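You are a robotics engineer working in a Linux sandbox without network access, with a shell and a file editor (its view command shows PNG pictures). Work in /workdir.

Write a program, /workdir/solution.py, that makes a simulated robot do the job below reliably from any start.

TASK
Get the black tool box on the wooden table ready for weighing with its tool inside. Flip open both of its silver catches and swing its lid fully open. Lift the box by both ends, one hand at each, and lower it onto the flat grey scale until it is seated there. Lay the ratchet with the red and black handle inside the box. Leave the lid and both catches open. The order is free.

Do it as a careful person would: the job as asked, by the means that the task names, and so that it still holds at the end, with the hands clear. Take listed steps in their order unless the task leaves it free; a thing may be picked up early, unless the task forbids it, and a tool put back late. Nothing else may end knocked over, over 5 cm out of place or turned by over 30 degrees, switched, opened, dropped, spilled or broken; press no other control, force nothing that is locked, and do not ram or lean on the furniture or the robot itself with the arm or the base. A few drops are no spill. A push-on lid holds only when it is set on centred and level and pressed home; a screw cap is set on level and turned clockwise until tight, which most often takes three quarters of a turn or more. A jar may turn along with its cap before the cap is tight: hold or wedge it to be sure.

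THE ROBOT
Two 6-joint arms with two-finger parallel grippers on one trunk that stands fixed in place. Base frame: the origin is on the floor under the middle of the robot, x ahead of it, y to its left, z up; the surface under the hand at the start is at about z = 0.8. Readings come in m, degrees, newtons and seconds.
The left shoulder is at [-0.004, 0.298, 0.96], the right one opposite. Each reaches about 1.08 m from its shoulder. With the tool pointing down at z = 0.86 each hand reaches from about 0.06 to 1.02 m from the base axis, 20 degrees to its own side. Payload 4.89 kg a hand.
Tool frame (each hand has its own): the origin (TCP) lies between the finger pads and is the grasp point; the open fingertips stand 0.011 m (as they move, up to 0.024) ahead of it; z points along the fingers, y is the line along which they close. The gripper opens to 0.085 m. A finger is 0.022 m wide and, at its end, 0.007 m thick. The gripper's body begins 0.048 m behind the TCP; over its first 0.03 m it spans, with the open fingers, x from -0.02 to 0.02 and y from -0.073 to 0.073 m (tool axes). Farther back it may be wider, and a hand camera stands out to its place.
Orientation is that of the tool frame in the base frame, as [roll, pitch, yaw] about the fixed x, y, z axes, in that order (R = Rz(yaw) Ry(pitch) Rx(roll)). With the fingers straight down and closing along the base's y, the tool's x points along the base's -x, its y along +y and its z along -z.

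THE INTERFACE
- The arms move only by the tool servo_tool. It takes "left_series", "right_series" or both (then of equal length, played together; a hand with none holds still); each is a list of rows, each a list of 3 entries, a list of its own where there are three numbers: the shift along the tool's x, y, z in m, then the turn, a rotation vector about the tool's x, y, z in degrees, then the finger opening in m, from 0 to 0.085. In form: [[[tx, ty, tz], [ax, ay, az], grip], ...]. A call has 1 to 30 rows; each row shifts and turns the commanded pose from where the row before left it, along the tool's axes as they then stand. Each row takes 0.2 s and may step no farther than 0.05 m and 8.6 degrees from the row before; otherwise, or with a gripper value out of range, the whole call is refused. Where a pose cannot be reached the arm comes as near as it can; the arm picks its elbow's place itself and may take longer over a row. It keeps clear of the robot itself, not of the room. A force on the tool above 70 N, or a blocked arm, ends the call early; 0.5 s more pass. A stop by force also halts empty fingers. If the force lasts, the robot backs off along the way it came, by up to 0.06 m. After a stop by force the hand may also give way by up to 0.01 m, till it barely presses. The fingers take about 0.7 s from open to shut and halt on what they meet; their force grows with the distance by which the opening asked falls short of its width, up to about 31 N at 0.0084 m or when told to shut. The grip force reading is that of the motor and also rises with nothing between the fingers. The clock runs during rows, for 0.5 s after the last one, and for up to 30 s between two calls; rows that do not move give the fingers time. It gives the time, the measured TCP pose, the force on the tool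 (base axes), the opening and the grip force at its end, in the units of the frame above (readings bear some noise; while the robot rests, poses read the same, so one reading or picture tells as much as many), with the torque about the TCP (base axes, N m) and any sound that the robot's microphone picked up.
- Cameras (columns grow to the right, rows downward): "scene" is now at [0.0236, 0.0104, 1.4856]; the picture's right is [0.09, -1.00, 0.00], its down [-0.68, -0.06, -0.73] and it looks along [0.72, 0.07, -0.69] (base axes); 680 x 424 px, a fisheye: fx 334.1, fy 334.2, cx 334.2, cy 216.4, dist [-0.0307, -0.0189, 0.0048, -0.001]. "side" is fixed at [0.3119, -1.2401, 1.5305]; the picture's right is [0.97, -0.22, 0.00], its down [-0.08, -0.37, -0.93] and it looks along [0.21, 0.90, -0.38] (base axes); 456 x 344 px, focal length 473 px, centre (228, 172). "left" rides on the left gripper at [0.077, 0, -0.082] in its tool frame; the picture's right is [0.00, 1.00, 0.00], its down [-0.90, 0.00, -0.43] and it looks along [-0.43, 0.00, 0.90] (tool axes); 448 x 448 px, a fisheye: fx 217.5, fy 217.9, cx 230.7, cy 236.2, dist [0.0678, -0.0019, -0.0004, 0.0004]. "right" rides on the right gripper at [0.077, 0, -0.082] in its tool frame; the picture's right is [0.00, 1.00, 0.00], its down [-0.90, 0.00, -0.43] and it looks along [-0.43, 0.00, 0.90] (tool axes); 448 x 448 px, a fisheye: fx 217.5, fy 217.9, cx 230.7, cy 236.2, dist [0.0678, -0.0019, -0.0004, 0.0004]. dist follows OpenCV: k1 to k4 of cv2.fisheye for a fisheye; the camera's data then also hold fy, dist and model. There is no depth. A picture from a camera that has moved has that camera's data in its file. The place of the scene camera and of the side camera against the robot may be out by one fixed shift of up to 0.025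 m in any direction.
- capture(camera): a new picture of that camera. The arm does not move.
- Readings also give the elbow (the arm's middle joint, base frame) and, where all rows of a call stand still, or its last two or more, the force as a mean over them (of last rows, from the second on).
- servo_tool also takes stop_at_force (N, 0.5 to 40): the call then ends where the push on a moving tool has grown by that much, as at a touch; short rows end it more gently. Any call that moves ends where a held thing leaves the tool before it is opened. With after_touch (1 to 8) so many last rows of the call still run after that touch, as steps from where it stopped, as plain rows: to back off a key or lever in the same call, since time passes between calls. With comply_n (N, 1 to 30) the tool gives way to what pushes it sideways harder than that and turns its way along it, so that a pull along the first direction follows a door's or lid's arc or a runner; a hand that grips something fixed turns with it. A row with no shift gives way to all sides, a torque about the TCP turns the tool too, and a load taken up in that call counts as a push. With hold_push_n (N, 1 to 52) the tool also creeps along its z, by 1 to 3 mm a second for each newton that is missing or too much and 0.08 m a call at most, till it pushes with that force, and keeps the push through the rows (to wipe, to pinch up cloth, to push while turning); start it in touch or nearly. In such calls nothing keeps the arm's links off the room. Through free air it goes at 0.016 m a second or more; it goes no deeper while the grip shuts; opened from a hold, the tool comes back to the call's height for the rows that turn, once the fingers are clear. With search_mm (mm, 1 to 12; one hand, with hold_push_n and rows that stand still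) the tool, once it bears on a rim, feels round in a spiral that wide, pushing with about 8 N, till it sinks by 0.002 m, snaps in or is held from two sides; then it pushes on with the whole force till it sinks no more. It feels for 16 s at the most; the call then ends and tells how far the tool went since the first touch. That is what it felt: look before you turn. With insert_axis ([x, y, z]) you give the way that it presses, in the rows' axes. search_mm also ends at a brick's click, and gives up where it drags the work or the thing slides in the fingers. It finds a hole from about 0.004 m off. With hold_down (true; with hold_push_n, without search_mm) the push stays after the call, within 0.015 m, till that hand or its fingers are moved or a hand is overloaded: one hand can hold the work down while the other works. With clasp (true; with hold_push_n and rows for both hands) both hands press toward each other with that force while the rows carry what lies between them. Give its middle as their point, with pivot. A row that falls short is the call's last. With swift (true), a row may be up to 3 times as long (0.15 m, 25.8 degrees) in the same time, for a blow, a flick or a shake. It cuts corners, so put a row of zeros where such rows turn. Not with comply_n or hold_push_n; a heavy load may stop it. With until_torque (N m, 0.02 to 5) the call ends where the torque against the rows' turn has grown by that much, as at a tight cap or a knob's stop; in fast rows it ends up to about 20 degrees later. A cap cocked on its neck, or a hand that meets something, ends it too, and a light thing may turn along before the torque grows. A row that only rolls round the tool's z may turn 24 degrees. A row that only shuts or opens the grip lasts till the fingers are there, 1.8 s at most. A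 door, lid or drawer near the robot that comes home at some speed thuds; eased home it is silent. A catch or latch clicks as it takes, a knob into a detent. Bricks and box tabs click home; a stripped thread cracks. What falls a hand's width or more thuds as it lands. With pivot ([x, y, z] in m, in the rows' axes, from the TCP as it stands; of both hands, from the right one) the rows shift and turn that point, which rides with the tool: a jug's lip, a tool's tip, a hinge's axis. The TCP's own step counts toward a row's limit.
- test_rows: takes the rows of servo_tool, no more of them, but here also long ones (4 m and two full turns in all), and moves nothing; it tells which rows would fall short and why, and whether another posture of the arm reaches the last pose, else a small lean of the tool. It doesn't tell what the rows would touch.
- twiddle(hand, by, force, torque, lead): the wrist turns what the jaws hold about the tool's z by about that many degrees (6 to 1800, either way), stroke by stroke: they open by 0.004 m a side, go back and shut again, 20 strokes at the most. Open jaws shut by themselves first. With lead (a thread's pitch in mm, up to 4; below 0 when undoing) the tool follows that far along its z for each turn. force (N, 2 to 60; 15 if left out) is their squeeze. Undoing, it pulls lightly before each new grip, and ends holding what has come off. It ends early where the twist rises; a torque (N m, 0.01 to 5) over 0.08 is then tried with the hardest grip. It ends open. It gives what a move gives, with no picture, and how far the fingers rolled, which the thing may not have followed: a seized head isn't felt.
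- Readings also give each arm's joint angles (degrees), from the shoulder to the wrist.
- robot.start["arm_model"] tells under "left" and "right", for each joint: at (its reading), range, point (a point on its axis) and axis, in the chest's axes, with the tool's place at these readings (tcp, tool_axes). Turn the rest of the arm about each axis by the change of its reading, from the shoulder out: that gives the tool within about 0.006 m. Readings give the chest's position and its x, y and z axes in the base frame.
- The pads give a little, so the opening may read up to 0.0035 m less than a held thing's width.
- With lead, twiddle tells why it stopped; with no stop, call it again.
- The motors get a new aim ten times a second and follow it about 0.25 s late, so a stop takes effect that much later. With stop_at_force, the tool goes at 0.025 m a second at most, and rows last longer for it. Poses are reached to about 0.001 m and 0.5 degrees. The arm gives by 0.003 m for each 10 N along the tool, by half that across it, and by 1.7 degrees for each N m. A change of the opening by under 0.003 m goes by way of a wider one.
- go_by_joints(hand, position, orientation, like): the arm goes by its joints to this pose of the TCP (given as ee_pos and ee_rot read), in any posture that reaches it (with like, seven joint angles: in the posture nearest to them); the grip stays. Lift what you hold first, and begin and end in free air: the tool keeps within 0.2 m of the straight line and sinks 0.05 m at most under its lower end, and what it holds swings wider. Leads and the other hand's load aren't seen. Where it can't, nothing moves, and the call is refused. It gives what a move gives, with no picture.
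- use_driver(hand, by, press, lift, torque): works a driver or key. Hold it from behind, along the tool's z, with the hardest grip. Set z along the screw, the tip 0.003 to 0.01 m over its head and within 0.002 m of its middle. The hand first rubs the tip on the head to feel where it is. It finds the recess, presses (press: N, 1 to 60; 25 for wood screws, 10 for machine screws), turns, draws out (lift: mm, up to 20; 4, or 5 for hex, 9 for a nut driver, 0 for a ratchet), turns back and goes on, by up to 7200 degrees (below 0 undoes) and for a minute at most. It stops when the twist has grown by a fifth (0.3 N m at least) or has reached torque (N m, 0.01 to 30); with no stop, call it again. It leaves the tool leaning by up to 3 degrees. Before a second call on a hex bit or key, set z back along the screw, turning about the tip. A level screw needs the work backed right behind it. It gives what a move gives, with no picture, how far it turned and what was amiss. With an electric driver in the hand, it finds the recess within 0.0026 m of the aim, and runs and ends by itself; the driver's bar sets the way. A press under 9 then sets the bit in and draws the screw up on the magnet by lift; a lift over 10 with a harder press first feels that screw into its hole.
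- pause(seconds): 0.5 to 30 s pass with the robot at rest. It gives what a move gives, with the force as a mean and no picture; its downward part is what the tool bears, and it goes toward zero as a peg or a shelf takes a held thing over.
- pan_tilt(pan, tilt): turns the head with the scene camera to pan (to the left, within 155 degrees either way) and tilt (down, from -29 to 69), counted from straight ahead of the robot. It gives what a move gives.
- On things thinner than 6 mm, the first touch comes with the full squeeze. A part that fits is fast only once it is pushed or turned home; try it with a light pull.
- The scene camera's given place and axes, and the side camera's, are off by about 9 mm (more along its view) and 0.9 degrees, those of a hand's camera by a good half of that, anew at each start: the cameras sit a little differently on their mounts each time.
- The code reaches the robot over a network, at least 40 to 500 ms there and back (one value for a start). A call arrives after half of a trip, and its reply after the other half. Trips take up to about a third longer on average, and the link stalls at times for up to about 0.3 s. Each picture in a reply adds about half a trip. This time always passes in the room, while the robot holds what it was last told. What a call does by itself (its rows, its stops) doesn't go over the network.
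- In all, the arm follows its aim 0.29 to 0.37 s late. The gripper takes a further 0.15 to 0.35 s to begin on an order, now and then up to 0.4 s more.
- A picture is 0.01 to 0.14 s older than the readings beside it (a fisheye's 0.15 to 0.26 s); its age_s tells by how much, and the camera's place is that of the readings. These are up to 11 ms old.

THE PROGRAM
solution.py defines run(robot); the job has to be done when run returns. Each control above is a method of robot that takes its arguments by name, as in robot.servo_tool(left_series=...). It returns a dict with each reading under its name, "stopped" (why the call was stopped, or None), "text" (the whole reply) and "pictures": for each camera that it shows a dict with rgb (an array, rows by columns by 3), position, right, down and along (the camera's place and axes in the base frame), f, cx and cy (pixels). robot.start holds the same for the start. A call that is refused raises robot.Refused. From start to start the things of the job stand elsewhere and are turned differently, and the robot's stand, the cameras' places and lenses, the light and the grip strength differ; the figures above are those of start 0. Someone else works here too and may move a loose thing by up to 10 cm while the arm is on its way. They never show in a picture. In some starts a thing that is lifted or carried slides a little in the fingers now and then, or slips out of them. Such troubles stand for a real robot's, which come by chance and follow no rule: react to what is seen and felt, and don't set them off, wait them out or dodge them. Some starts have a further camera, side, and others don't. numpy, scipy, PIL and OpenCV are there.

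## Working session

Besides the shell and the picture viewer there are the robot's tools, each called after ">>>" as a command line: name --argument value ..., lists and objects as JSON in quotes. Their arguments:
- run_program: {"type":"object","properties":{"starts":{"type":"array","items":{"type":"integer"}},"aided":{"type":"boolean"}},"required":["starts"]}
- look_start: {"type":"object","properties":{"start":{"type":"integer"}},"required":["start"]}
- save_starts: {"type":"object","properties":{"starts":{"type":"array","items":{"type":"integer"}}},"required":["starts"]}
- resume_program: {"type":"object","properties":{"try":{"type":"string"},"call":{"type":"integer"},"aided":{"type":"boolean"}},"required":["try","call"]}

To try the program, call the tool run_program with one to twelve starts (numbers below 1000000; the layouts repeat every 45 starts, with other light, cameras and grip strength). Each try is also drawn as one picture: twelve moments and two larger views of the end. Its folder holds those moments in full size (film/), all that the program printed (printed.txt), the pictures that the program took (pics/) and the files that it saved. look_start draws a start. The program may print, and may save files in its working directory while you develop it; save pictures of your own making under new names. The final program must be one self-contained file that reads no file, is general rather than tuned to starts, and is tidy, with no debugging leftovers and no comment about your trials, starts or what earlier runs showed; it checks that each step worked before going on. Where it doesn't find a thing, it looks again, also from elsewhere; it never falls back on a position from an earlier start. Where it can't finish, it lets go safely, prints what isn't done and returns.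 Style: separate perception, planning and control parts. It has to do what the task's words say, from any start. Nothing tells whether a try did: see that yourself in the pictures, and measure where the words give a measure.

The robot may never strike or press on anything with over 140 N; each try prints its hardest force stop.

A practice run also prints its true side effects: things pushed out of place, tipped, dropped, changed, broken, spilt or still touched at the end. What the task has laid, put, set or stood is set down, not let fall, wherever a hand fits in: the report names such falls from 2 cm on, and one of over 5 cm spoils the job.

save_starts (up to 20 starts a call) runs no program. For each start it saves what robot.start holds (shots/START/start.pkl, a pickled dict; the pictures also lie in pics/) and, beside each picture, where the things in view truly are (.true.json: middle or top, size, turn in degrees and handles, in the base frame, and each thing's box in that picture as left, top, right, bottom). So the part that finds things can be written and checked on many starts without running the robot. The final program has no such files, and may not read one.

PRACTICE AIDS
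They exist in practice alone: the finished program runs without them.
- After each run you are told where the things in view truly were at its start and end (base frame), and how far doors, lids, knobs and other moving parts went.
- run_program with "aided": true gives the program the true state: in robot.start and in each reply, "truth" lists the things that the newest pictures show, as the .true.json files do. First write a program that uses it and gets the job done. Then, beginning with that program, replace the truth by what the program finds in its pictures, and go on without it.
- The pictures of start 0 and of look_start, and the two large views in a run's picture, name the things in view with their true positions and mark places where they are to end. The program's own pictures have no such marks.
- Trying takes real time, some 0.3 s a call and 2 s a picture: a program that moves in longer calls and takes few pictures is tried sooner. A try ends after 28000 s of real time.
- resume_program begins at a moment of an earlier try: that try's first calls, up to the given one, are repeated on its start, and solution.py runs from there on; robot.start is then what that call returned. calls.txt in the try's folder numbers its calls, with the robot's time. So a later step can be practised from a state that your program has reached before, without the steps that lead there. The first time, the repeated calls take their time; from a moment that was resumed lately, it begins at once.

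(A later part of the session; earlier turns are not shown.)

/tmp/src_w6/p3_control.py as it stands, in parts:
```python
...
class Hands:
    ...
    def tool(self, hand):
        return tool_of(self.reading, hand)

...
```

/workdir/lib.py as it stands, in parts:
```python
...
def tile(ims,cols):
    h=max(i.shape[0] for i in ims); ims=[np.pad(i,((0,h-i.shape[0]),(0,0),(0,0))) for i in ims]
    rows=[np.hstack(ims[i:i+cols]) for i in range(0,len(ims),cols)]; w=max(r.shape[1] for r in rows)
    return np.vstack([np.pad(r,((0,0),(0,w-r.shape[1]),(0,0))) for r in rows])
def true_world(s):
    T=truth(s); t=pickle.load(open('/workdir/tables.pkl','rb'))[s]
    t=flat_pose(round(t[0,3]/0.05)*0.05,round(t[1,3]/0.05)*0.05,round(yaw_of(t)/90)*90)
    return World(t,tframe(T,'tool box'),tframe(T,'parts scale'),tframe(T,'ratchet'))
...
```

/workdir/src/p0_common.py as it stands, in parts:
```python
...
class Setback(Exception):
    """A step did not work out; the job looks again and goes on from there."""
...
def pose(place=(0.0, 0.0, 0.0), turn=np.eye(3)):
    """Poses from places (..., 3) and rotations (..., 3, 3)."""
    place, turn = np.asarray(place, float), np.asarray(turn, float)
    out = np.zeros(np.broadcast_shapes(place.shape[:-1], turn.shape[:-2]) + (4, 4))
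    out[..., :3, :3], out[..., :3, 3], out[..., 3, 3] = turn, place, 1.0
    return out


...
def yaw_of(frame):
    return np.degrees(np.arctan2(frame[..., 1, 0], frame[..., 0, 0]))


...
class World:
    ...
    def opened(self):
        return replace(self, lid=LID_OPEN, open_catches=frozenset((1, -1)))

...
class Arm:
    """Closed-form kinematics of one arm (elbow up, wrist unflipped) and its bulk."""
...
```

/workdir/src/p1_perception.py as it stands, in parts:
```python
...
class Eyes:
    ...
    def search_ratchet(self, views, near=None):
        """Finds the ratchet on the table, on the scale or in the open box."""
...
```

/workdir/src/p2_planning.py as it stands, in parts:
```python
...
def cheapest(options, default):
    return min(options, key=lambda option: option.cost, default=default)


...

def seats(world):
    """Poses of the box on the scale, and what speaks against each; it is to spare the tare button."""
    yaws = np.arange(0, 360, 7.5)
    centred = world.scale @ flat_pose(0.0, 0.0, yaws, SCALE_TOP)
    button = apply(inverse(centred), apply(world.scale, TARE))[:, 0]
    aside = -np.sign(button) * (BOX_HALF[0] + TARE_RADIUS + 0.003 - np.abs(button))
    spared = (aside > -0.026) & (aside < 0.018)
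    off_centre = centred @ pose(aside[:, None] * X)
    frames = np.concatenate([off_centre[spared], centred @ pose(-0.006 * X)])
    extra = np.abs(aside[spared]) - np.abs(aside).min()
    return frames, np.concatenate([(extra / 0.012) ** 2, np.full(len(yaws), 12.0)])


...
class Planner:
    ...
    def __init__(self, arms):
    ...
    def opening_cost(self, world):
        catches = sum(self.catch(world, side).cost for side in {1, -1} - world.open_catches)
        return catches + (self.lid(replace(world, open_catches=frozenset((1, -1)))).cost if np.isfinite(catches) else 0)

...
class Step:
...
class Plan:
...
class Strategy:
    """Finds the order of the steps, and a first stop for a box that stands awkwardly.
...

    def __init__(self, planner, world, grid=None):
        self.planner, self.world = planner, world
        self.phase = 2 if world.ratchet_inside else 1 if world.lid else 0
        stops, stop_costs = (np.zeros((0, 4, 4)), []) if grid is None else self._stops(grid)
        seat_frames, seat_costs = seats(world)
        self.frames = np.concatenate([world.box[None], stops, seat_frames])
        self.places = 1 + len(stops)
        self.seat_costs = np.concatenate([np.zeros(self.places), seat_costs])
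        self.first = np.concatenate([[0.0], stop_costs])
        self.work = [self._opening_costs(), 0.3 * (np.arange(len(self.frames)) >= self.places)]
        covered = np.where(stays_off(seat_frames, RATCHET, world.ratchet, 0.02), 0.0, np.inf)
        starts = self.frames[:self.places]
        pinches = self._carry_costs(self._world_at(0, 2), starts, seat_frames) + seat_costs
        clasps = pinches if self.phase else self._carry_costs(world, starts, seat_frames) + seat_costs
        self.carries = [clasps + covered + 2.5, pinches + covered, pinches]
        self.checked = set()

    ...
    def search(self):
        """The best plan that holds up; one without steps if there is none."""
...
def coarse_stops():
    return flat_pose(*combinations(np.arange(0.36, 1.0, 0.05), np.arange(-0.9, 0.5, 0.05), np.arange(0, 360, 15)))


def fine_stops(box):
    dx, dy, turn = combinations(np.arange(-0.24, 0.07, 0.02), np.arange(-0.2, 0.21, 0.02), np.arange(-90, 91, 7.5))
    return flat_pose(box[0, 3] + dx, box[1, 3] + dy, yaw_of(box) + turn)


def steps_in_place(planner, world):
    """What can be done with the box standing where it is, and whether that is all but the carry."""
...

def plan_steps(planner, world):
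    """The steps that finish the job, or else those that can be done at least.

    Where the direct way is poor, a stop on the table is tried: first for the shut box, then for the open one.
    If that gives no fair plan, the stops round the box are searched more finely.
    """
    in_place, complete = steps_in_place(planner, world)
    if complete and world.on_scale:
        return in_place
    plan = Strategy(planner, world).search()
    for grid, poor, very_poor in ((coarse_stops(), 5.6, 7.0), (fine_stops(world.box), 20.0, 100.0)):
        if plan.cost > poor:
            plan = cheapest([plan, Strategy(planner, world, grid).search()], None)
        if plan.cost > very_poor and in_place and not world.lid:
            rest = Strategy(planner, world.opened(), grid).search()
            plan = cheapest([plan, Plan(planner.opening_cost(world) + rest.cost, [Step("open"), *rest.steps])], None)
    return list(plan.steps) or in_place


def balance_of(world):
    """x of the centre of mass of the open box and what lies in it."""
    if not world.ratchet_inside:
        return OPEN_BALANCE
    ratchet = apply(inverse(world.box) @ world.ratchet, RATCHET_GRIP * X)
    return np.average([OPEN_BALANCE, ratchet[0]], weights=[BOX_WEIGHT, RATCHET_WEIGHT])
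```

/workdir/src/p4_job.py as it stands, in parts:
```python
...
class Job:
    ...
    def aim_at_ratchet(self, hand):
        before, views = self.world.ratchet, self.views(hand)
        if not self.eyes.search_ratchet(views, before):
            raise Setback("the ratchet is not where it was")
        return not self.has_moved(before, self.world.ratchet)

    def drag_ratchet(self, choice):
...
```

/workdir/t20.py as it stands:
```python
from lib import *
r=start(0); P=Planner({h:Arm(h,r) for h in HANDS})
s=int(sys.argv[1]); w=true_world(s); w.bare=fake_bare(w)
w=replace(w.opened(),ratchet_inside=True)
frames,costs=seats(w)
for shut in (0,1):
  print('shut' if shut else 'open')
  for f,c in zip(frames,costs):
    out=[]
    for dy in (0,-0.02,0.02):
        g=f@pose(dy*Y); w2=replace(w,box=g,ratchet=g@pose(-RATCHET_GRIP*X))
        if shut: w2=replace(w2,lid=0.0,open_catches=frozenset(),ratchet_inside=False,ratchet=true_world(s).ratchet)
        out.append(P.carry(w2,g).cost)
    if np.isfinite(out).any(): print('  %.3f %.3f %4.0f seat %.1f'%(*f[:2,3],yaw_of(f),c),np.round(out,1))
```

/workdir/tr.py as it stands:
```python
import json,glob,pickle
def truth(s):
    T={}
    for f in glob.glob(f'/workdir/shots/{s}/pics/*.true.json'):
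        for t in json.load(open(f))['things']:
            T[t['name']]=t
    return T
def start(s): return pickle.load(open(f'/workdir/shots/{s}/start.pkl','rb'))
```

```bash
cd /workdir && python3 - <<'EOF'
def rep(p,a,b):
    s=open(p).read(); assert s.count(a)==1,(p,a,s.count(a)); open(p,'w').write(s.replace(a,b))
P2='src/p2_planning.py'
rep(P2,'''def seats(world):
    """Poses of the box on the scale, and what speaks against each; it is to spare the tare button."""
''','''def seats(world, offsets):
    """Poses of the box on the scale, and what speaks against each; it is to spare the tare button.

    Each is also given shifted along the box's length by the offsets.
    """
''')
rep(P2,'''    return frames, np.concatenate([(extra / 0.012) ** 2, np.full(len(yaws), 12.0)])
''','''    costs = np.concatenate([(extra / 0.012) ** 2, np.full(len(yaws), 12.0)])
    return (np.concatenate([frames @ pose(offset * Y) for offset in offsets]),
            np.concatenate([costs + (offset / 0.012) ** 2 for offset in offsets]))
''')
rep(P2,"    def __init__(self, planner, world, grid=None):","    def __init__(self, planner, world, grid=None, offsets=(0.0,)):")
rep(P2,"seat_frames, seat_costs = seats(world)","seat_frames, seat_costs = seats(world, offsets)")
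s=open(P2).read()
a=s.index('def plan_steps'); b=s.index('def balance_of')
s=s[:a]+'''def plan_steps(planner, world):
    """The steps that finish the job, or else those that can be done at least.

    Where the direct way is poor, a stop on the table is tried: first for the shut box, then for the open one.
    If that gives no fair plan either, finer stops round the box and more seats are searched.
    """
    in_place, complete = steps_in_place(planner, world)
    if complete and world.on_scale:
        return in_place
    plan = Strategy(planner, world).search()
    for choices, poor, very_poor in (((coarse_stops(), (0.0,)), 5.6, 7.0),
                                     ((fine_stops(world.box), (0.0, -0.018, 0.018)), 20.0, 100.0)):
        if plan.cost > poor:
            plan = cheapest([plan, Strategy(planner, world, *choices).search()], None)
        if plan.cost > very_poor and in_place and not world.lid:
            rest = Strategy(planner, world.opened(), *choices).search()
            plan = cheapest([plan, Plan(planner.opening_cost(world) + rest.cost, [Step("open"), *rest.steps])], None)
    return list(plan.steps) or in_place


'''+s[b:]
open(P2,'w').write(s)
EOF
sed -i 's/seats(w)/seats(w,(0.0,))/' t20.py
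(timeout 560 python3 t19.py 5 10 7 > /tmp/a.txt &  timeout 560 python3 t19.py 6 30 8 > /tmp/b.txt; wait; cat /tmp/a.txt /tmp/b.txt | cut -c1-250)
```

```text
 7 ok   open[0.0 0.0 0.9@103] pinch[1.0 L0,0R10,0→0.76,0.05,0] rat[0.0] pinch[3.7 L0,10R-20,20→S 0.48,0.42,-69] inf(n63 c5) 20.1(n241 c211) 18.6(n291 c103) 21s
 7 ok   clasp[1.7 L-0,-18R0,28→0.76,-0.10,0] open[0.0 0.0 0.9@103] rat[0.0] pinch[3.4 L0,10R-20,20→S 0.48,0.42,-65] inf(n63 c12) 6.7(n219 c50) 13s
 7 ok   open[0.0 0.0 0.9@103] pinch[1.0 L0,0R10,0→0.76,0.00,0] rat[0.0] pinch[4.7 L0,10R-20,20→S 0.47,0.43,-71] inf(n63 c10) 7.5(n190 c53) 5.9(n234 c33) 17s
 7 ok   clasp[1.8 L15,-18R15,28→0.81,-0.05,21] clasp[6.3 L-15,-10R60,28→S 0.49,0.40,69] open[0.0 0.0 0.9@103] rat[0.0] inf(n63 c4) inf(n234 c414) inf(n282 c400) 27.7(n333 c329) 66s
 7 ok   clasp[1.7 L15,-18R0,28→0.73,-0.07,-17] open[0.0 0.0 0.7@103] rat[0.0] pinch[4.4 L0,10R-20,20→S 0.46,0.42,-67] inf(n63 c12) 21.1(n243 c265) 19.5(n293 c144) 13.0(n327 c82) 34s
 7 ok   clasp[1.7 L-0,-18R0,28→0.76,0.00,0] open[0.0 0.0 0.9@103] rat[0.0] pinch[4.0 L0,10R-20,20→S 0.48,0.43,-69] inf(n63 c10) 6.8(n191 c48) 12s
 7 ok   clasp[1.7 L15,-18R0,28→0.71,-0.08,-17] open[0.0 0.0 0.4@103] rat[0.0] pinch[4.2 L0,10R-20,20→S 0.47,0.42,-66] inf(n63 c12) 23.0(n213 c365) 21.0(n264 c199) 13.7(n372 c116) 46s
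 7 ok   open[0.0 0.0 0.9@103] pinch[1.0 L0,0R10,0→0.76,0.05,0] rat[0.0] pinch[4.8 L0,10R-20,20→S 0.48,0.43,-72] inf(n63 c10) 23.7(n202 c365) 22.1(n246 c195) 24.1(n380 c303) 51s
 7 ok   clasp[1.7 L-0,-18R0,28→0.76,0.00,0] open[0.0 0.0 0.9@103] rat[0.0] pinch[4.2 L0,10R-20,20→S 0.48,0.43,-71] inf(n63 c8) 7.0(n224 c53) 14s
 7 ok   open[0.0 0.0 0.9@103] pinch[1.0 L0,0R10,0→0.76,0.00,0] rat[0.0] pinch[4.3 L0,10R-20,20→S 0.48,0.42,-71] inf(n63 c13) 7.1(n205 c53) 5.6(n255 c35) 15s
 8 ok   SLIDE[6.3 L-32,-26R18,-0→0.85,-0.05,41] clasp[3.5 L30,-28R45,18→S 0.96,0.18,-1] open[0.0 0.1 3.5@86] rat[2.2] inf(n63 c0) 31.9(n80 c43) inf(n63 c0) 31.0(n394 c119) 8s
 8 ok   SLIDE[6.1 L-19,-14R18,-0→0.83,-0.03,41] clasp[3.3 L15,-28R60,28→S 0.96,0.18,3] open[0.0 0.1 3.5@86] rat[1.6] inf(n63 c0) 31.3(n82 c50) inf(n63 c0) 29.6(n406 c106) 8s
 8 ok   SLIDE[6.3 L-21,-28R18,-0→0.81,-0.03,33] open[0.0 0.0 1.4@103] rat[0.2] pinch[6.0 L30,-20R30,20→S 0.96,0.18,-7] inf(n63 c0) 31.2(n79 c31) inf(n63 c0) 27.5(n394 c76) 8s
 8 ok   SLIDE[6.3 L-32,-26R18,-0→0.81,-0.03,33] clasp[2.1 L30,-28R30,28→S 0.96,0.18,-1] open[0.0 0.1 3.3@86] rat[1.9] inf(n63 c0) inf(n78 c19) inf(n63 c0) 29.2(n385 c107) 7s
 8 ok   SLIDE[6.2 L-19,-14R18,-0→0.83,-0.05,40] clasp[3.1 L15,-28R45,28→S 0.96,0.17,5] open[0.0 0.1 3.3@86] rat[1.5] inf(n63 c0) inf(n78 c31) inf(n63 c0) 28.3(n375 c87) 6s
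 8 ok   SLIDE[6.2 L-19,-14R18,-0→0.83,-0.06,40] clasp[3.3 L15,-28R45,18→S 0.95,0.18,6] open[0.0 0.1 3.0@86] rat[1.5] inf(n63 c0) inf(n79 c24) inf(n63 c0) 27.8(n376 c79) 6s
 8 ok   SLIDE[6.3 L-32,-26R18,-0→0.85,-0.06,40] clasp[3.3 L15,-18R45,18→S 0.96,0.18,2] open[0.0 0.1 3.2@86] rat[1.6] inf(n63 c0) inf(n80 c18) inf(n63 c0) 28.7(n414 c101) 7s
 8 ok   SLIDE[6.3 L-21,-28R18,-0→0.81,-0.03,33] open[0.0 0.0 1.4@103] rat[0.2] pinch[6.7 L30,-20R30,20→S 0.96,0.18,-5] inf(n63 c0) 31.3(n82 c47) inf(n63 c0) 29.2(n410 c99) 9s
 8 ok   SLIDE[6.3 L-21,-28R18,-0→0.81,-0.03,33] clasp[2.1 L30,-28R30,28→S 0.96,0.18,-0] open[0.0 0.1 3.1@86] rat[1.7] inf(n63 c0) inf(n80 c15) inf(n63 c0) 28.6(n425 c98) 7s
 8 ok   SLIDE[6.1 L-19,-14R18,-0→0.82,-0.03,41] clasp[3.0 L30,-28R45,28→S 0.97,0.19,-2] open[0.0 0.1 3.5@86] rat[2.5] inf(n63 c0) inf(n79 c34) inf(n63 c0) 32.5(n386 c150) 8s
 8 ok   SLIDE[6.3 L-32,-26R18,-0→0.83,-0.05,39] clasp[2.7 L15,-28R45,28→S 0.95,0.18,4] open[0.0 0.1 2.9@86] rat[1.5] inf(n63 c0) inf(n78 c23) inf(n63 c0) 28.0(n390 c89) 7s
 8 ok   SLIDE[6.3 L-32,-26R18,-0→0.85,-0.05,40] clasp[3.3 L-0,-28R60,28→S 0.96,0.19,16] open[0.0 0.2 4.3@86] rat[1.5] inf(n63 c0) inf(n78 c40) inf(n63 c0) 32.4(n375 c140) 9s
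 8 ok   SLIDE[6.1 L-19,-14R18,-0→0.83,-0.05,41] clasp[3.3 L15,-28R45,18→S 0.96,0.17,4] open[0.0 0.1 3.3@86] rat[1.5] inf(n63 c0) inf(n78 c27) inf(n63 c0) 28.4(n379 c87) 6s
 8 ok   SLIDE[6.3 L-32,-26R18,-0→0.83,-0.05,39] clasp[2.7 L30,-28R45,28→S 0.96,0.17,0] open[0.0 0.1 3.7@86] rat[1.8] inf(n63 c0) 30.9(n79 c35) inf(n63 c0) 29.3(n400 c100) 8s
 8 ok   SLIDE[6.1 L-19,-14R18,-0→0.83,-0.03,40] clasp[3.2 L15,-28R45,28→S 0.96,0.18,7] open[0.0 0.2 3.9@86] rat[1.5] inf(n63 c0) 31.5(n77 c35) inf(n63 c0) 29.7(n391 c105) 8s
 8 ok   SLIDE[6.1 L-19,-14R18,-0→0.83,-0.05,41] clasp[3.3 L15,-28R45,18→S 0.96,0.18,3] open[0.0 0.1 3.1@86] rat[1.5] inf(n63 c0) 29.9(n79 c49) inf(n63 c0) 28.7(n394 c91) 8s
 8 ok   SLIDE[6.2 L-19,-14R18,-0→0.83,-0.03,40] clasp[3.2 L-0,-28R60,28→S 0.96,0.17,17] open[0.0 0.2 4.4@86] rat[1.5] inf(n63 c0) inf(n79 c18) inf(n63 c0) 30.0(n390 c112) 7s
 8 ok   SLIDE[6.3 L-21,-28R18,-0→0.81,-0.03,33] open[0.0 0.0 1.4@103] rat[0.2] pinch[6.8 L30,-20R30,20→S 0.97,0.18,-7] inf(n63 c0) inf(n81 c40) inf(n63 c0) 31.4(n411 c128) 10s
 8 ok   SLIDE[6.3 L-21,-28R18,-0→0.81,-0.04,33] clasp[2.1 L30,-28R30,28→S 0.96,0.17,-3] open[0.0 0.1 3.5@86] rat[2.4] inf(n63 c0) inf(n76 c22) inf(n63 c0) 31.4(n384 c133) 8s
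 8 ok   SLIDE[6.3 L-32,-26R18,-0→0.85,-0.05,40] clasp[3.3 L-0,-28R60,28→S 0.96,0.17,18] open[0.0 0.3 4.6@86] rat[1.5] inf(n63 c0) inf(n77 c18) inf(n63 c0) 30.4(n367 c106) 7s
 8 ok   SLIDE[6.3 L-21,-28R18,-0→0.81,-0.03,32] open[0.0 0.0 1.3@103] rat[0.2] pinch[6.9 L30,-20R30,20→S 0.97,0.18,-6] inf(n63 c0) inf(n82 c40) inf(n63 c0) 30.4(n427 c118) 9s
 8 ok   SLIDE[6.3 L-32,-26R18,-0→0.85,-0.05,40] clasp[3.5 L30,-28R45,18→S 0.96,0.18,-1] open[0.0 0.1 3.2@86] rat[1.9] inf(n63 c0) inf(n77 c17) inf(n63 c0) 30.5(n373 c109) 7s
 8 ok   SLIDE[6.3 L-21,-28R18,-0→0.81,-0.04,33] clasp[3.3 L-0,-28R60,28→S 0.96,0.18,18] open[0.0 0.3 4.5@86] rat[1.5] inf(n63 c0) inf(n81 c29) inf(n63 c0) 30.2(n399 c109) 8s
 8 ok   SLIDE[6.3 L-32,-26R18,-0→0.85,-0.05,41] clasp[3.3 L15,-28R45,18→S 0.96,0.18,3] open[0.0 0.1 3.5@86] rat[1.6] inf(n63 c0) inf(n78 c19) inf(n63 c0) 29.7(n379 c99) 7s
 8 ok   SLIDE[6.3 L-32,-26R18,-0→0.86,-0.05,45] clasp[5.0 L30,-28R45,10→S 0.96,0.18,-1] open[0.0 0.1 3.5@86] rat[2.2] inf(n63 c0) 31.9(n77 c34) inf(n63 c0) 33.4(n387 c157) 9s
 8 ok   SLIDE[6.3 L-19,-14R18,-0→0.83,-0.05,40] clasp[3.2 L30,-28R45,28→S 0.96,0.17,-0] open[0.0 0.1 3.8@86] rat[2.0] inf(n63 c0) inf(n77 c19) inf(n63 c0) 29.6(n366 c102) 8s
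 8 ok   SLIDE[6.3 L-21,-28R18,-0→0.79,-0.01,25] open[0.0 0.0 1.2@103] rat[0.0] pinch[6.8 L30,-20R30,20→S 0.97,0.16,-4] inf(n63 c0) inf(n79 c27) inf(n63 c0) 31.9(n401 c151) 9s
 8 ok   SLIDE[6.1 L-19,-14R18,-0→0.85,-0.05,47] clasp[4.7 L15,-28R45,10→S 0.95,0.18,8] open[0.0 0.2 3.0@86] rat[1.5] inf(n63 c0) inf(n78 c30) inf(n63 c0) 29.3(n385 c104) 7s
 8 ok   SLIDE[6.3 L-32,-26R18,-0→0.84,-0.05,40] clasp[3.5 L30,-28R45,18→S 0.96,0.18,-3] open[0.0 0.1 3.5@86] rat[2.6] inf(n63 c0) 32.3(n80 c49) inf(n63 c0) 31.8(n380 c141) 9s
 8 ok   SLIDE[6.3 L-32,-26R18,-0→0.83,-0.05,40] clasp[3.3 L-0,-28R60,28→S 0.96,0.17,18] open[0.0 0.3 4.3@86] rat[1.5] inf(n63 c0) inf(n81 c27) inf(n63 c0) 30.0(n387 c106) 6s
```

```bash
cd /workdir && python3 - <<'EOF'
from lib import *
ims=[]
for s in (36,18):
    for c in ('scene','side'):
        f=glob.glob(f'shots/{s}/pics/000_{c}.png')
        ims.append(cv2.imread(f[0]) if f else np.zeros((344,456,3),np.uint8))
    T=truth(s); print(s,{k:(np.round(v['centre'],3).tolist(),v.get('yaw')) for k,v in T.items() if 'centre' in v and k in('tool box','parts scale','ratchet')}, true_world(s).table[:2,3], yaw_of(true_world(s).table))
cv2.imwrite('/tmp/m.png',tile(ims,2))
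r=start(0); a=Arm('left',r); print(vars(a))
EOF
ls runs | grep -E "start(36|81|18|63)$"
```

```text
36 {'tool box': ([0.756, -0.972, 0.86], -97.0), 'parts scale': ([0.855, -0.623, 0.809], 39.0), 'ratchet': ([0.357, -0.585, 0.816], 88.0)} [ 0.45 -0.65] 0.0
18 {'tool box': ([0.764, -0.165, 0.86], 164.0), 'parts scale': ([1.115, -0.296, 0.809], -110.0), 'ratchet': ([0.983, 0.115, 0.816], 72.0)} [ 0.85 -0.25] -180.0
{'hand': 'left', 'side': 1, 'shoulder': array([0.06  , 0.4199, 0.9599]), 'upper': np.float64(0.42502418914895734), 'fore': np.float64(0.3920077125113338), 'offset': np.float64(0.13401354470883023), 'wrist': np.float64(0.09997200000000002), 'tool': np.float64(0.24210000014775757), 'limits': array([[-170.,  170.],
       [ -95.,  112.],
       [   2.,  164.],
       [ -66.,  273.],
       [  20.,  160.],
       [-175.,  175.]])}
013_start18
013_start36
015_start63
016_start81
```

View /tmp/m.png

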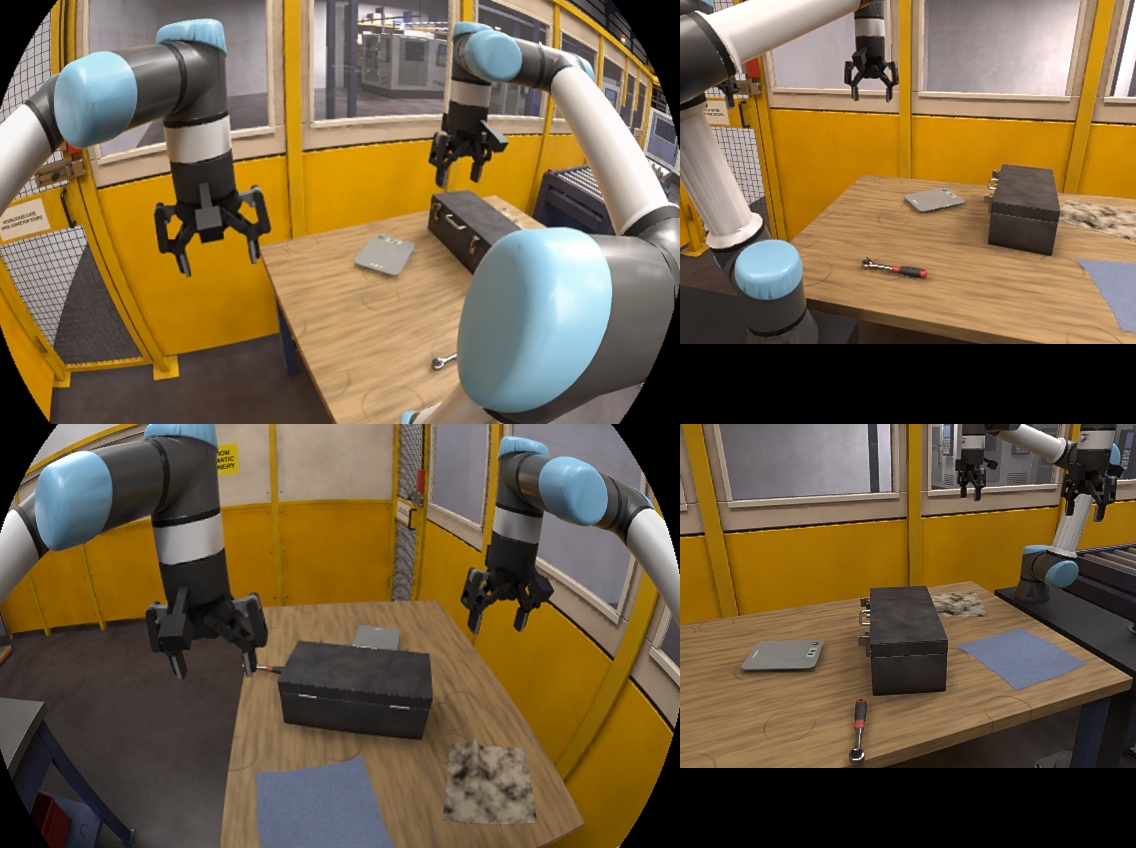

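```bash
cd /workdir && sed -n 1,45p runs/024_start101/calls.txt | tr '\n' ';'; ls runs/024_start101/film runs/024_start101/pics/*.png | tr '\n' ' ' | sed 's#runs/024_start101/pics/##g'; echo; grep -v Tracker.update runs/025_start101/trace.txt | cut -c1-220 | sed -n 28,70p
```

```text
1 4.7 s servo_tool;2 9.3 s servo_tool;3 9.6 s capture;4 15.4 s servo_tool;5 15.6 s capture;6 21.6 s servo_tool;7 28.5 s servo_tool;8 28.7 s capture;9 33.2 s servo_tool;10 37.2 s servo_tool;11 37.4 s capture;12 42.1 s servo_tool;13 46.3 s servo_tool;14 47.6 s pan_tilt;15 47.8 s capture;16 48.2 s capture;17 48.6 s capture;18 62.8 s servo_tool;19 67.5 s servo_tool;20 67.7 s capture;21 68.1 s capture;22 68.5 s capture;23 76.3 s servo_tool;24 78.7 s servo_tool;25 80.7 s servo_tool;26 82.8 s servo_tool;27 86.0 s servo_tool;28 89.2 s servo_tool;29 92.4 s servo_tool;30 95.7 s servo_tool;31 97.7 s servo_tool;32 100.5 s servo_tool;33 100.7 s capture;34 101.2 s capture;35 101.6 s capture;36 106.9 s servo_tool;37 108.7 s servo_tool;38 109.0 s capture;39 113.6 s servo_tool;40 117.8 s servo_tool;41 121.1 s servo_tool;42 122.9 s servo_tool;43 126.3 s servo_tool;44 126.6 s capture;45 131.2 s servo_tool;000_left.png 000_right.png 000_scene.png 000_side.png 004_left.png 007_left.png 012_right.png 016_right.png 021_scene.png 022_left.png 023_right.png 027_scene.png 028_left.png 029_right.png 044_scene.png 045_left.png 046_right.png 050_left.png 058_left.png 067_left.png 073_scene.png 074_left.png 075_right.png 078_left.png 088_left.png 089_scene.png 094_scene.png 095_left.png 096_right.png 104_scene.png 106_scene.png 108_scene.png 110_scene.png 112_scene.png 114_scene.png 126_scene.png 127_left.png 128_right.png 133_right.png 135_right.png 146_right.png 147_scene.png 153_right.png 157_scene.png 158_left.png 159_right.png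  runs/024_start101/film: 00_0s.png 01_28s.png 02_63s.png 03_89s.png 04_114s.png 05_146s.png 06_185s.png 07_213s.png 08_241s.png 09_267s.png 10_321s.png 11_345s.png 
  #17 t62 n22 l [0.686 0.377 1.054] F[ 0.2 -0.2 -0.1] M[-0.01  0.    0.  ] w0.0853 
  #18 t68 n21 r [0.685 0.1   1.054] F[0.3 0.2 0. ] M[ 0.01  0.01 -0.01] w0.0849 
  #19 pic scene
  #20 pic left
  #21 pic right
Eyes.follow_box -> True lid 0 (0.8088 0.2416 -90.2) err(0.8 -0.4 -0.2) sp0.5
Eyes.search_scale -> True (0.4263 0.1930 53.1) err(-1.7 1.0 1.1)
Porter.take
  #22 t76 n11 l [0.684 0.364 0.948] F[ 0.  -0.3  0.2] M[0.   0.02 0.02] w0.0853 r [0.684 0.115 0.917] F[-0.1 -0.1 -0.2] M[-0.02  0.03  0.02] w0.0849 
  #23 t79 n8 l [0.685 0.353 0.945] F[ 0.5  5.7 -0.1] M[-0.08  0.11  0.08] w0.0853 r [0.685 0.128 0.92 ] F[ 0.1 -5.1  0. ] M[ 0.01 -0.04 -0.01] w0.0849 
  #24 t81 n6 l [0.686 0.353 0.945] F[-1.4 21.   0.2] M[-0.26  0.06 -0.01] w0.0853 r [0.686 0.128 0.92 ] F[ -4.9 -19.   -0.9] M[-0.09 -0.13  0.08] w0.0854 
  #25 t83 n6 l [0.687 0.353 0.946] F[-1.2 35.8  2. ] M[-0.41  0.01 -0.1 ] w0.0853 r [0.687 0.128 0.92 ] F[ -5.7 -33.7  -1.2] M[-0.15 -0.14  0.13] w0.0854 
  #26 t86 n12 l [0.674 0.301 0.945] F[-6.3 37.3  3.2] M[-0.44 -0.23 -0.01] w0.0853 r [0.704 0.078 0.92 ] F[  5.7 -30.1  -0.4] M[-0.14 -0.03  0.33] w0.0854 
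  #27 t89 n12 l [0.663 0.248 0.945] F[-12.5  36.4   2.7] M[-0.32 -0.23 -0.04] w0.0853 r [0.721 0.03  0.92 ] F[ 10.6 -30.5  -3.6] M[-0.18 -0.17  0.35] w0.0854 
  #28 t92 n12 l [0.654 0.192 0.945] F[-15.4  34.9   3.1] M[-0.53  0.   -0.02] w0.0853 r [ 0.74  -0.016  0.921] F[ 14.  -30.9  -5.3] M[-0.13 -0.16  0.09] w0.0854 
  #29 t96 n12 l [0.648 0.137 0.944] F[-20.1  32.7   6.2] M[-0.53 -0.02 -0.14] w0.0859 r [ 0.759 -0.059  0.921] F[ 18.1 -26.4  -4.3] M[-0.1  -0.22  0.01] w0.0860 
  #30 t97 n4 l [0.648 0.137 0.944] F[-20.9  32.4   6.1] M[-0.3  -0.49 -0.18] w0.0859 r [ 0.759 -0.059  0.921] F[ 19.3 -26.5  -2.4] M[-0.01 -0.35  0.02] w0.0860 
  #31 t99 n4 l [0.648 0.137 0.944] F[-20.6  32.7   6. ] M[-0.31 -0.51 -0.19] w0.0859 r [ 0.759 -0.059  0.921] F[ 19.4 -26.5  -0.4] M[-0.16  0.01  0.06] w0.0860 
Porter.lower -> [-0.002  0.001]
Porter.leave
  #32 t101 n6 l [0.641 0.144 0.944] F[ 0.2 -0.3  0.3] M[ 0.   -0.05  0.02] w0.0852 r [ 0.767 -0.073  0.919] F[-0.2  0.2 -0.1] M[ 0.01  0.   -0.02] w0.0853 
  #33 t104 n10 l [0.636 0.155 1.052] F[-0.2  0.1  0. ] M[ 0.03 -0.01 -0.01] w0.0852 r [ 0.773 -0.082  1.055] F[-0.2 -0.1  0.4] M[ 0.01 -0.01  0.02] w0.0853 
  #34 pic scene
  #35 pic left
  #36 pic right
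Eyes.follow_box -> True lid 0 (0.8108 0.1017 -60.3) err(0.8 0.7 -0.3) sp1.0
Job.open_box
  #37 t110 n20 r [ 0.302 -0.266  1.262] F[-0.2 -0.  -0.2] M[ 0.01 -0.01 -0.01] w0.0853 
  #38 t112 n5 l [0.652 0.163 1.025] F[ 0.4  0.3 -0.1] M[-0.01  0.    0.01] w0.0000 
  #39 pic left
Eyes.follow_box -> True lid 0 (0.8110 0.1016 -60.3) err(1.0 0.6 -0.3) sp0.8
Skills.flip_catch left
  #40 t117 n8 l [0.652 0.162 0.963] F[0.2 0.1 0.3] M[-0.02  0.03  0.01] w0.0000 
  #41 t121 n17 l [0.604 0.135 0.93 ] F[ 0.3  0.2 -0.2] M[ 0.    0.02 -0.03] w0.0000 
  #42 t124 n17 l [0.602 0.134 0.912] F[-0.5  0.1  1.1] M[ 0.   -0.02  0.02] w0.0000 ['stopped in row 13 (left hand): the force on the tool changed by as much as was asked; the commanded pose now l']
  #43 t126 n5 l [0.599 0.139 1.029] F[0.3 1.2 0.6] M[ 0.03 -0.01  0.02] w0.0000 
  #44 t130 n13 l [0.839 0.269 1.029] F[ 0.2  0.2 -0.1] M[-0.01  0.02  0.04] w0.0000 
  #45 pic left
Eyes.follow_box -> True lid 0 (0.8110 0.1015 -60.3) err(1.0 0.5 -0.3) sp0.7
Skills.flip_catch left
  #46 t134 n8 l [0.84  0.269 0.96 ] F[-0.3 -0.  -0.1] M[0.   0.   0.02] w0.0000 
  #47 t139 n17 l [0.888 0.297 0.932] F[ 0.1 -0.1 -0.3] M[ 0.01 -0.02  0.01] w0.0000 
  #48 t142 n17 l [0.889 0.298 0.912] F[0.6 0.2 1. ] M[ 0.01 -0.02 -0.01] w0.0000 ['stopped in row 13 (left hand): the force on the tool changed by as much as was asked; the commanded pose now l']
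```

View /workdir/runs/024_start101/film.png

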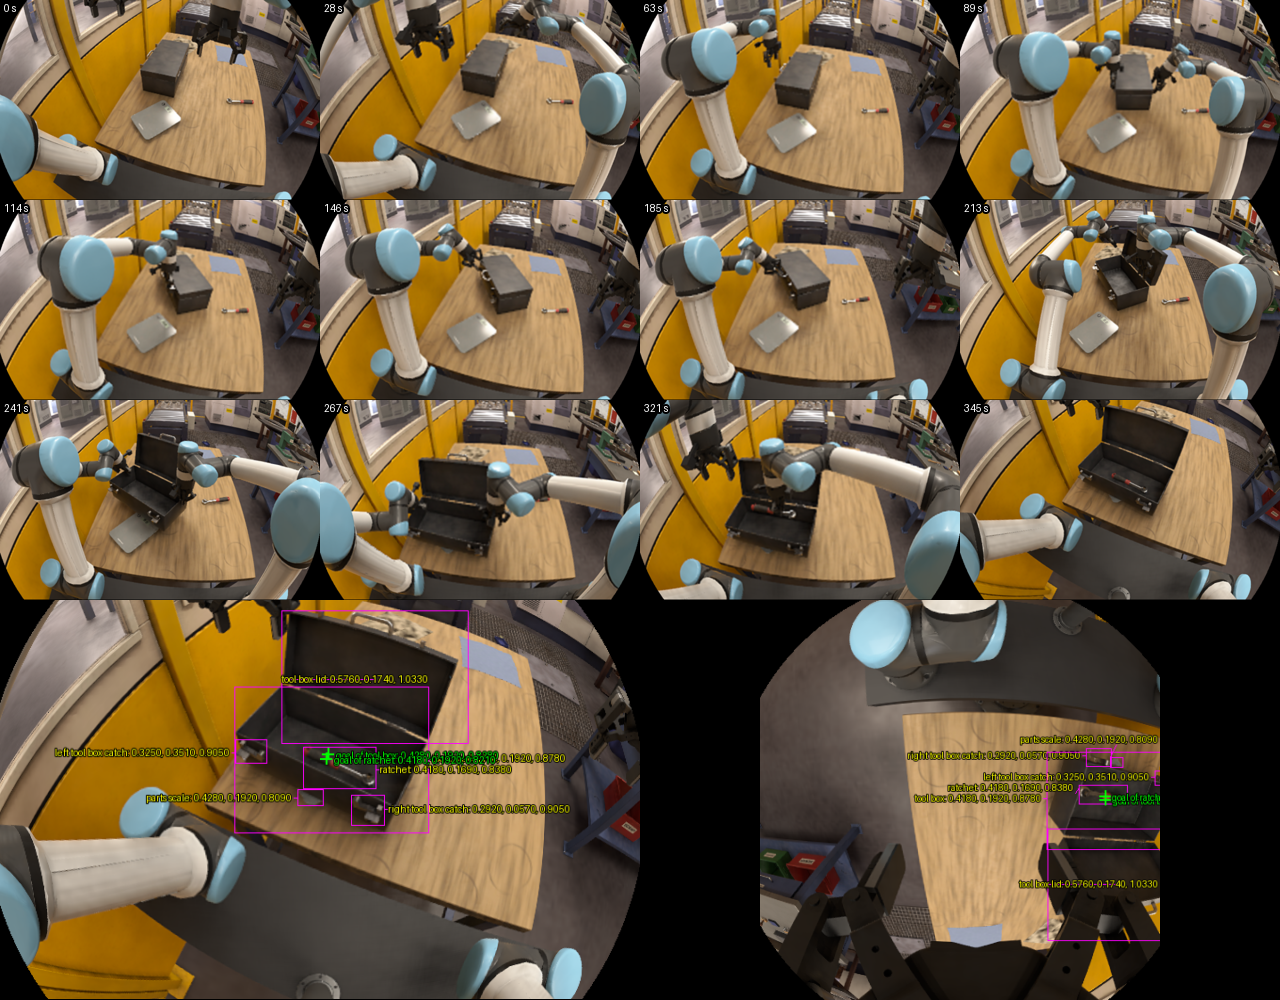

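```bash
cd /workdir && python3 - <<'EOF'
def rep(p,a,b):
    s=open(p).read(); assert s.count(a)==1,(p,a,s.count(a)); open(p,'w').write(s.replace(a,b))
P4='src/p4_job.py'
rep(P4,'''        if not self.eyes.search_ratchet(views, before):
            raise Setback("the ratchet is not where it was")
''','''        if not self.eyes.search_ratchet(views, before):
            self.planner.mishaps.append((hand, self.hands.tool(hand)))
            raise Setback("the ratchet is not where it was")
''')
EOF
./build.sh dev.py
```

```text
2347 solution.py
```

>>> run_program --starts '[98,99]' --aided true

```text
start 98: the program ran to its end; ended at 390 s after 158 calls; force stops 0; side effects: none; picture: runs/027_start98/film.png
truly, at the start (base frame, m): left tool box catch middle [0.79, -0.272, 0.918], turned to 0.0 degrees (shut 0.0, open 80.0); right tool box catch middle [1.046, -0.295, 0.918], turned to 0.0 degrees (shut 0.0, open 80.0); tool box lid middle [0.928, -0.177, 0.952], turned to -0.0 degrees (shut 0.0, open 105.0); tool box middle [0.928, -0.173, 0.86], turned 85.0 degrees; parts scale middle [0.967, 0.176, 0.809], turned -47.0 degrees; ratchet middle [0.643, 0.281, 0.816], turned 103.0 degrees
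truly, at the end (base frame, m): left tool box catch middle [0.839, 0.313, 0.906], turned to 80.0 degrees (shut 0.0, open 80.0); right tool box catch middle [0.869, 0.018, 0.906], turned to 80.0 degrees (shut 0.0, open 80.0); tool box lid middle [1.123, 0.193, 1.033], turned to 105.0 degrees (shut 0.0, open 105.0); tool box middle [0.964, 0.177, 0.878], turned 6.0 degrees; parts scale middle [0.967, 0.176, 0.809], turned -47.0 degrees; ratchet middle [0.962, 0.208, 0.838], turned -55.0 degrees; inside of the tool box top [0.964, 0.177, 0.822], turned 6.0 degrees
truly, parts that move: left tool box catch turns from 0 (shut) to 80 (open) degrees: 0 at the start, 0 to 80 on the way, 80 at the end; right tool box catch turns from 0 (shut) to 80 (open) degrees: 0 at the start, 0 to 80 on the way, 80 at the end; tool box lid turns from 0 (shut) to 105 (open) degrees: -0 at the start, -0 to 105 on the way, 105 at the end; parts scale tare button slides from 0 (shut) to 2 (open) mm: -0 at the start, -0 to -0 on the way, -0 at the end
plan: carry(0.81,-0.05,30) carryS(-0.00,-0.00,53) open ratchet 8s
Setback: the next step is out of reach.
plan: open ratchet 0s
Setback: a move was stopped: stopped in row 8 (left hand): the held thing left the tool; the commanded pose is now the measured one.
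plan: ratchet 0s
Setback: a move was stopped: stopped in row 9 (left hand): the held thing left the tool; the commanded pose is now the measured one.
plan: ratchet 0s
The open box stands on the scale with the ratchet in it.
It lies over the scale's button.
calls 158 clock 389.7

start 99: the program ran to its end; ended at 368 s after 128 calls; force stops 0; side effects: none; picture: runs/027_start99/film.png
truly, at the start (base frame, m): left tool box catch middle [1.03, 0.074, 0.918], turned to 0.0 degrees (shut 0.0, open 80.0); right tool box catch middle [0.952, 0.319, 0.918], turned to 0.0 degrees (shut 0.0, open 80.0); tool box lid middle [0.889, 0.164, 0.952], turned to -0.0 degrees (shut 0.0, open 105.0); tool box middle [0.885, 0.163, 0.86], turned -162.0 degrees; parts scale middle [0.598, 0.118, 0.809], turned -89.0 degrees; ratchet middle [0.379, -0.325, 0.816], turned 179.0 degrees
truly, at the end (base frame, m): left tool box catch middle [0.78, 0.048, 0.905], turned to 80.0 degrees (shut 0.0, open 80.0); right tool box catch middle [0.631, 0.304, 0.905], turned to 80.0 degrees (shut 0.0, open 80.0); tool box lid middle [0.472, 0.041, 1.033], turned to 105.0 degrees (shut 0.0, open 105.0); tool box middle [0.61, 0.12, 0.878], turned -150.0 degrees; parts scale middle [0.597, 0.117, 0.809], turned -90.0 degrees; ratchet middle [0.597, 0.152, 0.838], turned -90.0 degrees; inside of the tool box top [0.61, 0.12, 0.821], turned -150.0 degrees
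truly, parts that move: left tool box catch turns from 0 (shut) to 80 (open) degrees: 0 at the start, 0 to 80 on the way, 80 at the end; right tool box catch turns from 0 (shut) to 80 (open) degrees: 0 at the start, 0 to 80 on the way, 80 at the end; tool box lid turns from 0 (shut) to 105 (open) degrees: -0 at the start, -0 to 105 on the way, 105 at the end; parts scale tare button slides from 0 (shut) to 2 (open) mm: -0 at the start, -0 to -0 on the way, -0 at the end
plan: carry(0.36,0.05,-165) open ratchet carryS(-0.01,0.01,-60) 8s
The open box stands on the scale with the ratchet in it.
calls 128 clock 365.8
```

```bash
cd /workdir && grep -v Tracker.update runs/027_start98/trace.txt | cut -c1-190 | sed -n '/^plan: open ratchet/,$p' | sed -n '1,200p' | grep -v "pic " | head -110
```

```text
plan: open ratchet 0s
Job.open_box
  #89 t222 n22 l [0.794 0.16  1.042] F[ 0.1 -0.1  0.2] M[ 0.03 -0.02 -0.01] w0.0303 
Eyes.follow_box -> True lid 0 (0.9602 0.1780 6.1) err(-4.8 1.0 1.1) sp1.4
Skills.open_lid left
  #91 t227 n9 l [0.828 0.166 0.963] F[ 0.2  0.2 -0.1] M[-0.01  0.02 -0.02] w0.0303 
  #92 t228 n1 l [0.827 0.163 0.963] F[ 0.4  0.1 -0.3] M[0.03 0.03 0.02] w0.0303 
  #93 t230 n1 l [0.829 0.163 0.966] F[3.7 0.2 3.2] M[ 0.23 -0.04 -0.19] w0.0098 
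  #94 t232 n7 l [0.829 0.163 0.972] F[ 1.7  1.5 -3.9] M[ 0.23  0.07 -0.24] w0.0098 
  #95 t238 n29 l [1.059 0.187 1.173] F[ 1.1 -4.9  1.1] M[-0.09  0.06  0.05] w0.0094 
  #96 t240 n1 l [1.06  0.187 1.173] F[ 0.1 -0.8 -0.4] M[-0.03 -0.02 -0.01] w0.0302 
  #97 t244 n11 l [1.023 0.184 1.233] F[ 0.2 -0.4 -0.2] M[-0.01  0.03  0.01] w0.0302 
Eyes.follow_box -> True lid 105 (0.9615 0.1780 5.9) err(-2.5 1.0 -0.1) sp1.2
Job.put_ratchet_in
  #100 t249 n19 l [0.635 0.31  1.023] F[-0.3 -0.1  0. ] M[0.   0.01 0.03] w0.0480 
Eyes.search_ratchet -> True in=False (0.6434 0.2776 104.2) err(0.4 -3.4 1.2)
  #102 t256 n11 l [0.634 0.306 0.88 ] F[ 0.1 -0.1 -0.2] M[ 0.   -0.01  0.  ] w0.0480 
Eyes.search_ratchet -> True in=False (0.6426 0.2805 102.8) err(-0.4 -0.5 -0.2)
Skills.pick left
  #104 t258 n1 l [0.634 0.306 0.879] F[0.2 0.2 0.1] M[-0.02 -0.01  0.02] w0.0321 
  #105 t261 n6 l [0.633 0.31  0.831] F[ 0.1  0.  -0.1] M[-0.06 -0.01  0.02] w0.0321 
  #106 t263 n1 l [0.634 0.31  0.832] F[1.  0.5 0.8] M[ 0.02 -0.02  0.01] w0.0152 
  #107 t265 n7 l [0.637 0.306 0.844] F[ 0.1 -0.2 -2.4] M[-0.02  0.01  0.01] w0.0152 
  #108 t266 n3 l [0.637 0.306 0.878] F[-0.2  1.2 -2.7] M[-0.01  0.02 -0.03] w0.0152 
  #109 t268 n21 l [0.644 0.305 0.98 ] F[0.9 1.2 0. ] M[-0.04  0.03  0.04] w0.0000 ['stopped in row 8 (left hand): the held thing left the tool; the commanded pose is now the measured one']
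SETBACK a move was stopped: stopped in row 8 (left hand): the held thing left the tool; the commanded pose is now the measured one
Job.let_go
  #110 t271 n5 l [0.643 0.304 1.028] F[ 0.2 -0.1 -0.1] M[ 0.01 -0.01 -0.02] w0.0000 
Job.survey
  #111 t276 n19 l [0.296 0.271 1.259] F[-0.3 -0.1  0.2] M[-0.01 -0.02 -0.01] w0.0851 
Eyes.search_box -> True lid 105 (0.9566 0.1771 6.1) err(-7.4 0.1 0.1) sp2.4
Eyes.search_scale -> True (0.9708 0.1781 -46.9) err(3.8 2.1 0.1)
Eyes.search_ratchet -> True in=False (0.6709 0.2873 116.2) err(-5.1 5.3 -0.8)
plan: ratchet 0s
Job.put_ratchet_in
  #116 t287 n21 l [0.658 0.309 1.026] F[ 0.1  0.1 -0.1] M[0.01 0.02 0.01] w0.0480 
Eyes.search_ratchet -> True in=False (0.6776 0.2791 118.1) err(1.6 -2.9 1.1)
  #118 t294 n11 l [0.667 0.305 0.879] F[ 0.  -0.3 -0.5] M[-0.02 -0.01 -0.01] w0.0480 
Eyes.search_ratchet -> True in=False (0.6745 0.2834 117.8) err(-1.5 1.4 0.8)
Skills.pick left
  #120 t296 n1 l [0.667 0.304 0.879] F[0.3 0.1 0.1] M[ 0.   -0.02 -0.02] w0.0318 
  #121 t299 n6 l [0.665 0.308 0.83 ] F[ 0.1  0.1 -0.1] M[-0.02  0.   -0.01] w0.0318 
  #122 t301 n1 l [0.665 0.308 0.83 ] F[-0.5 -0.5  0.2] M[-0.05 -0.03 -0.02] w0.0152 
  #123 t303 n7 l [0.661 0.309 0.844] F[-0.4 -0.1 -2.2] M[-0.02  0.01  0.  ] w0.0152 
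  #124 t304 n3 l [0.66  0.308 0.878] F[-0.8 -0.4 -3.2] M[ 0.01  0.   -0.03] w0.0148 
  #125 t306 n22 l [0.667 0.309 0.995] F[ 0.2 -0.5 -1.2] M[-0.01  0.04  0.01] w0.0001 ['stopped in row 9 (left hand): the held thing left the tool; the commanded pose is now the measured one'
SETBACK a move was stopped: stopped in row 9 (left hand): the held thing left the tool; the commanded pose is now the measured one
Job.let_go
  #126 t309 n4 l [0.665 0.308 1.029] F[-0.2 -0.1  0.1] M[0.02 0.   0.  ] w0.0001 
Job.survey
  #127 t314 n21 l [0.296 0.272 1.258] F[-0.4 -0.2 -0. ] M[-0.03  0.01  0.01] w0.0848 
Eyes.search_box -> True lid 105 (0.9553 0.1768 6.1) err(-8.7 -0.2 0.1) sp2.3
Eyes.search_scale -> True (0.9708 0.1781 -46.9) err(3.8 2.1 0.1)
Eyes.search_ratchet -> True in=False (0.6743 0.2784 114.0) err(-5.7 4.4 0.0)
plan: ratchet 0s
Job.put_ratchet_in
  #132 t324 n16 l [0.664 0.302 1.026] F[0.1 0.2 0.1] M[ 0.01 -0.03  0.01] w0.0480 
Eyes.search_ratchet -> True in=False (0.6815 0.2719 115.5) err(1.5 -2.1 1.5)
  #134 t331 n11 l [0.668 0.296 0.881] F[ 0.4  0.  -0.1] M[ 0.03 -0.03 -0.03] w0.0480 
Eyes.search_ratchet -> True in=False (0.6805 0.2742 116.6) err(0.5 0.2 2.6)
Skills.pick left
  #136 t333 n1 l [0.668 0.296 0.881] F[-0.1 -0.1  0.1] M[-0.02  0.   -0.01] w0.0322 
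  #137 t336 n6 l [0.668 0.298 0.832] F[ 0.  -0.1  0.4] M[ 0.04 -0.01  0.01] w0.0322 
  #138 t338 n1 l [0.668 0.298 0.832] F[0.5 0.1 0.2] M[-0.02 -0.02  0.02] w0.0155 
  #139 t340 n7 l [0.669 0.298 0.843] F[-0.   0.  -2.1] M[-0.04 -0.03 -0.04] w0.0155 
  #140 t341 n3 l [0.67  0.297 0.878] F[ 0.2  0.2 -2.4] M[-0.07  0.03  0.01] w0.0155 
  #141 t347 n26 l [0.749 0.264 1.028] F[-0.6  0.1 -2.1] M[-0.02  0.    0.01] w0.0155 
  #142 t353 n26 l [0.862 0.219 1.037] F[-0.8 -0.3 -2.2] M[-0.03  0.02  0.01] w0.0155 
  #143 t359 n26 l [0.967 0.183 1.004] F[-0.1  0.1 -2.3] M[ 0.02 -0.01 -0.03] w0.0155 
Eyes.follow_box -> True lid 105 (0.9641 0.1784 6.0) err(0.1 1.4 0.0) sp1.2
Skills.lay left
  #146 t361 n1 l [0.975 0.186 1.004] F[ 0.2 -0.9 -2.8] M[ 0.01  0.03 -0.03] w0.0155 
  #147 t365 n17 l [0.976 0.186 0.921] F[ 0.3  0.6 -2.7] M[ 0.02 -0.01  0.04] w0.0155 
  #148 t368 n16 l [0.977 0.187 0.854] F[ 0.  -0.3 -1.5] M[ 0.01  0.   -0.02] w0.0150 ['stopped in row 16 (left hand): the force on the tool changed by as much as was asked; the commanded pos
  #149 t370 n1 l [0.977 0.187 0.854] F[ 0.   0.  -0.6] M[-0.04 -0.02  0.04] w0.0315 
  #150 t373 n14 l [0.973 0.188 1.046] F[-0.2  0.1  0.2] M[0.02 0.01 0.  ] w0.0315 
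Eyes.search_ratchet -> True in=True (0.9604 0.2085 -57.0) err(-1.6 0.5 -2.0)
Job.survey
  #152 t380 n25 l [0.3   0.269 1.258] F[-0.7  0.1 -0.6] M[-0.03 -0.01  0.03] w0.0852 
Eyes.search_box -> True lid 105 (0.9551 0.1770 6.1) err(-8.9 0.0 0.1) sp2.3
Eyes.search_scale -> True (0.9708 0.1781 -46.9) err(3.8 2.1 0.1)
Eyes.search_ratchet -> False in=True (0.9514 0.2070 -57.0) err(-10.6 -1.0 -2.0)
  #157 t390 n22 l [0.913 0.247 1.055] F[ 0.2 -0.  -0.1] M[ 0.02  0.   -0.02] w0.0852 
Eyes.search_scale -> True (0.9708 0.1781 -46.9) err(3.8 2.1 0.1)
Eyes.search_ratchet -> True in=True (0.9619 0.2095 -56.6) err(-0.1 1.5 -1.6)
mounts [16.889  1.968 -5.62   0.344 -0.79   0.739  0.71   6.825  6.377 -0.317  0.127 -0.459 -1.724  4.075 -7.344  0.271 -0.172 -0.021]
```

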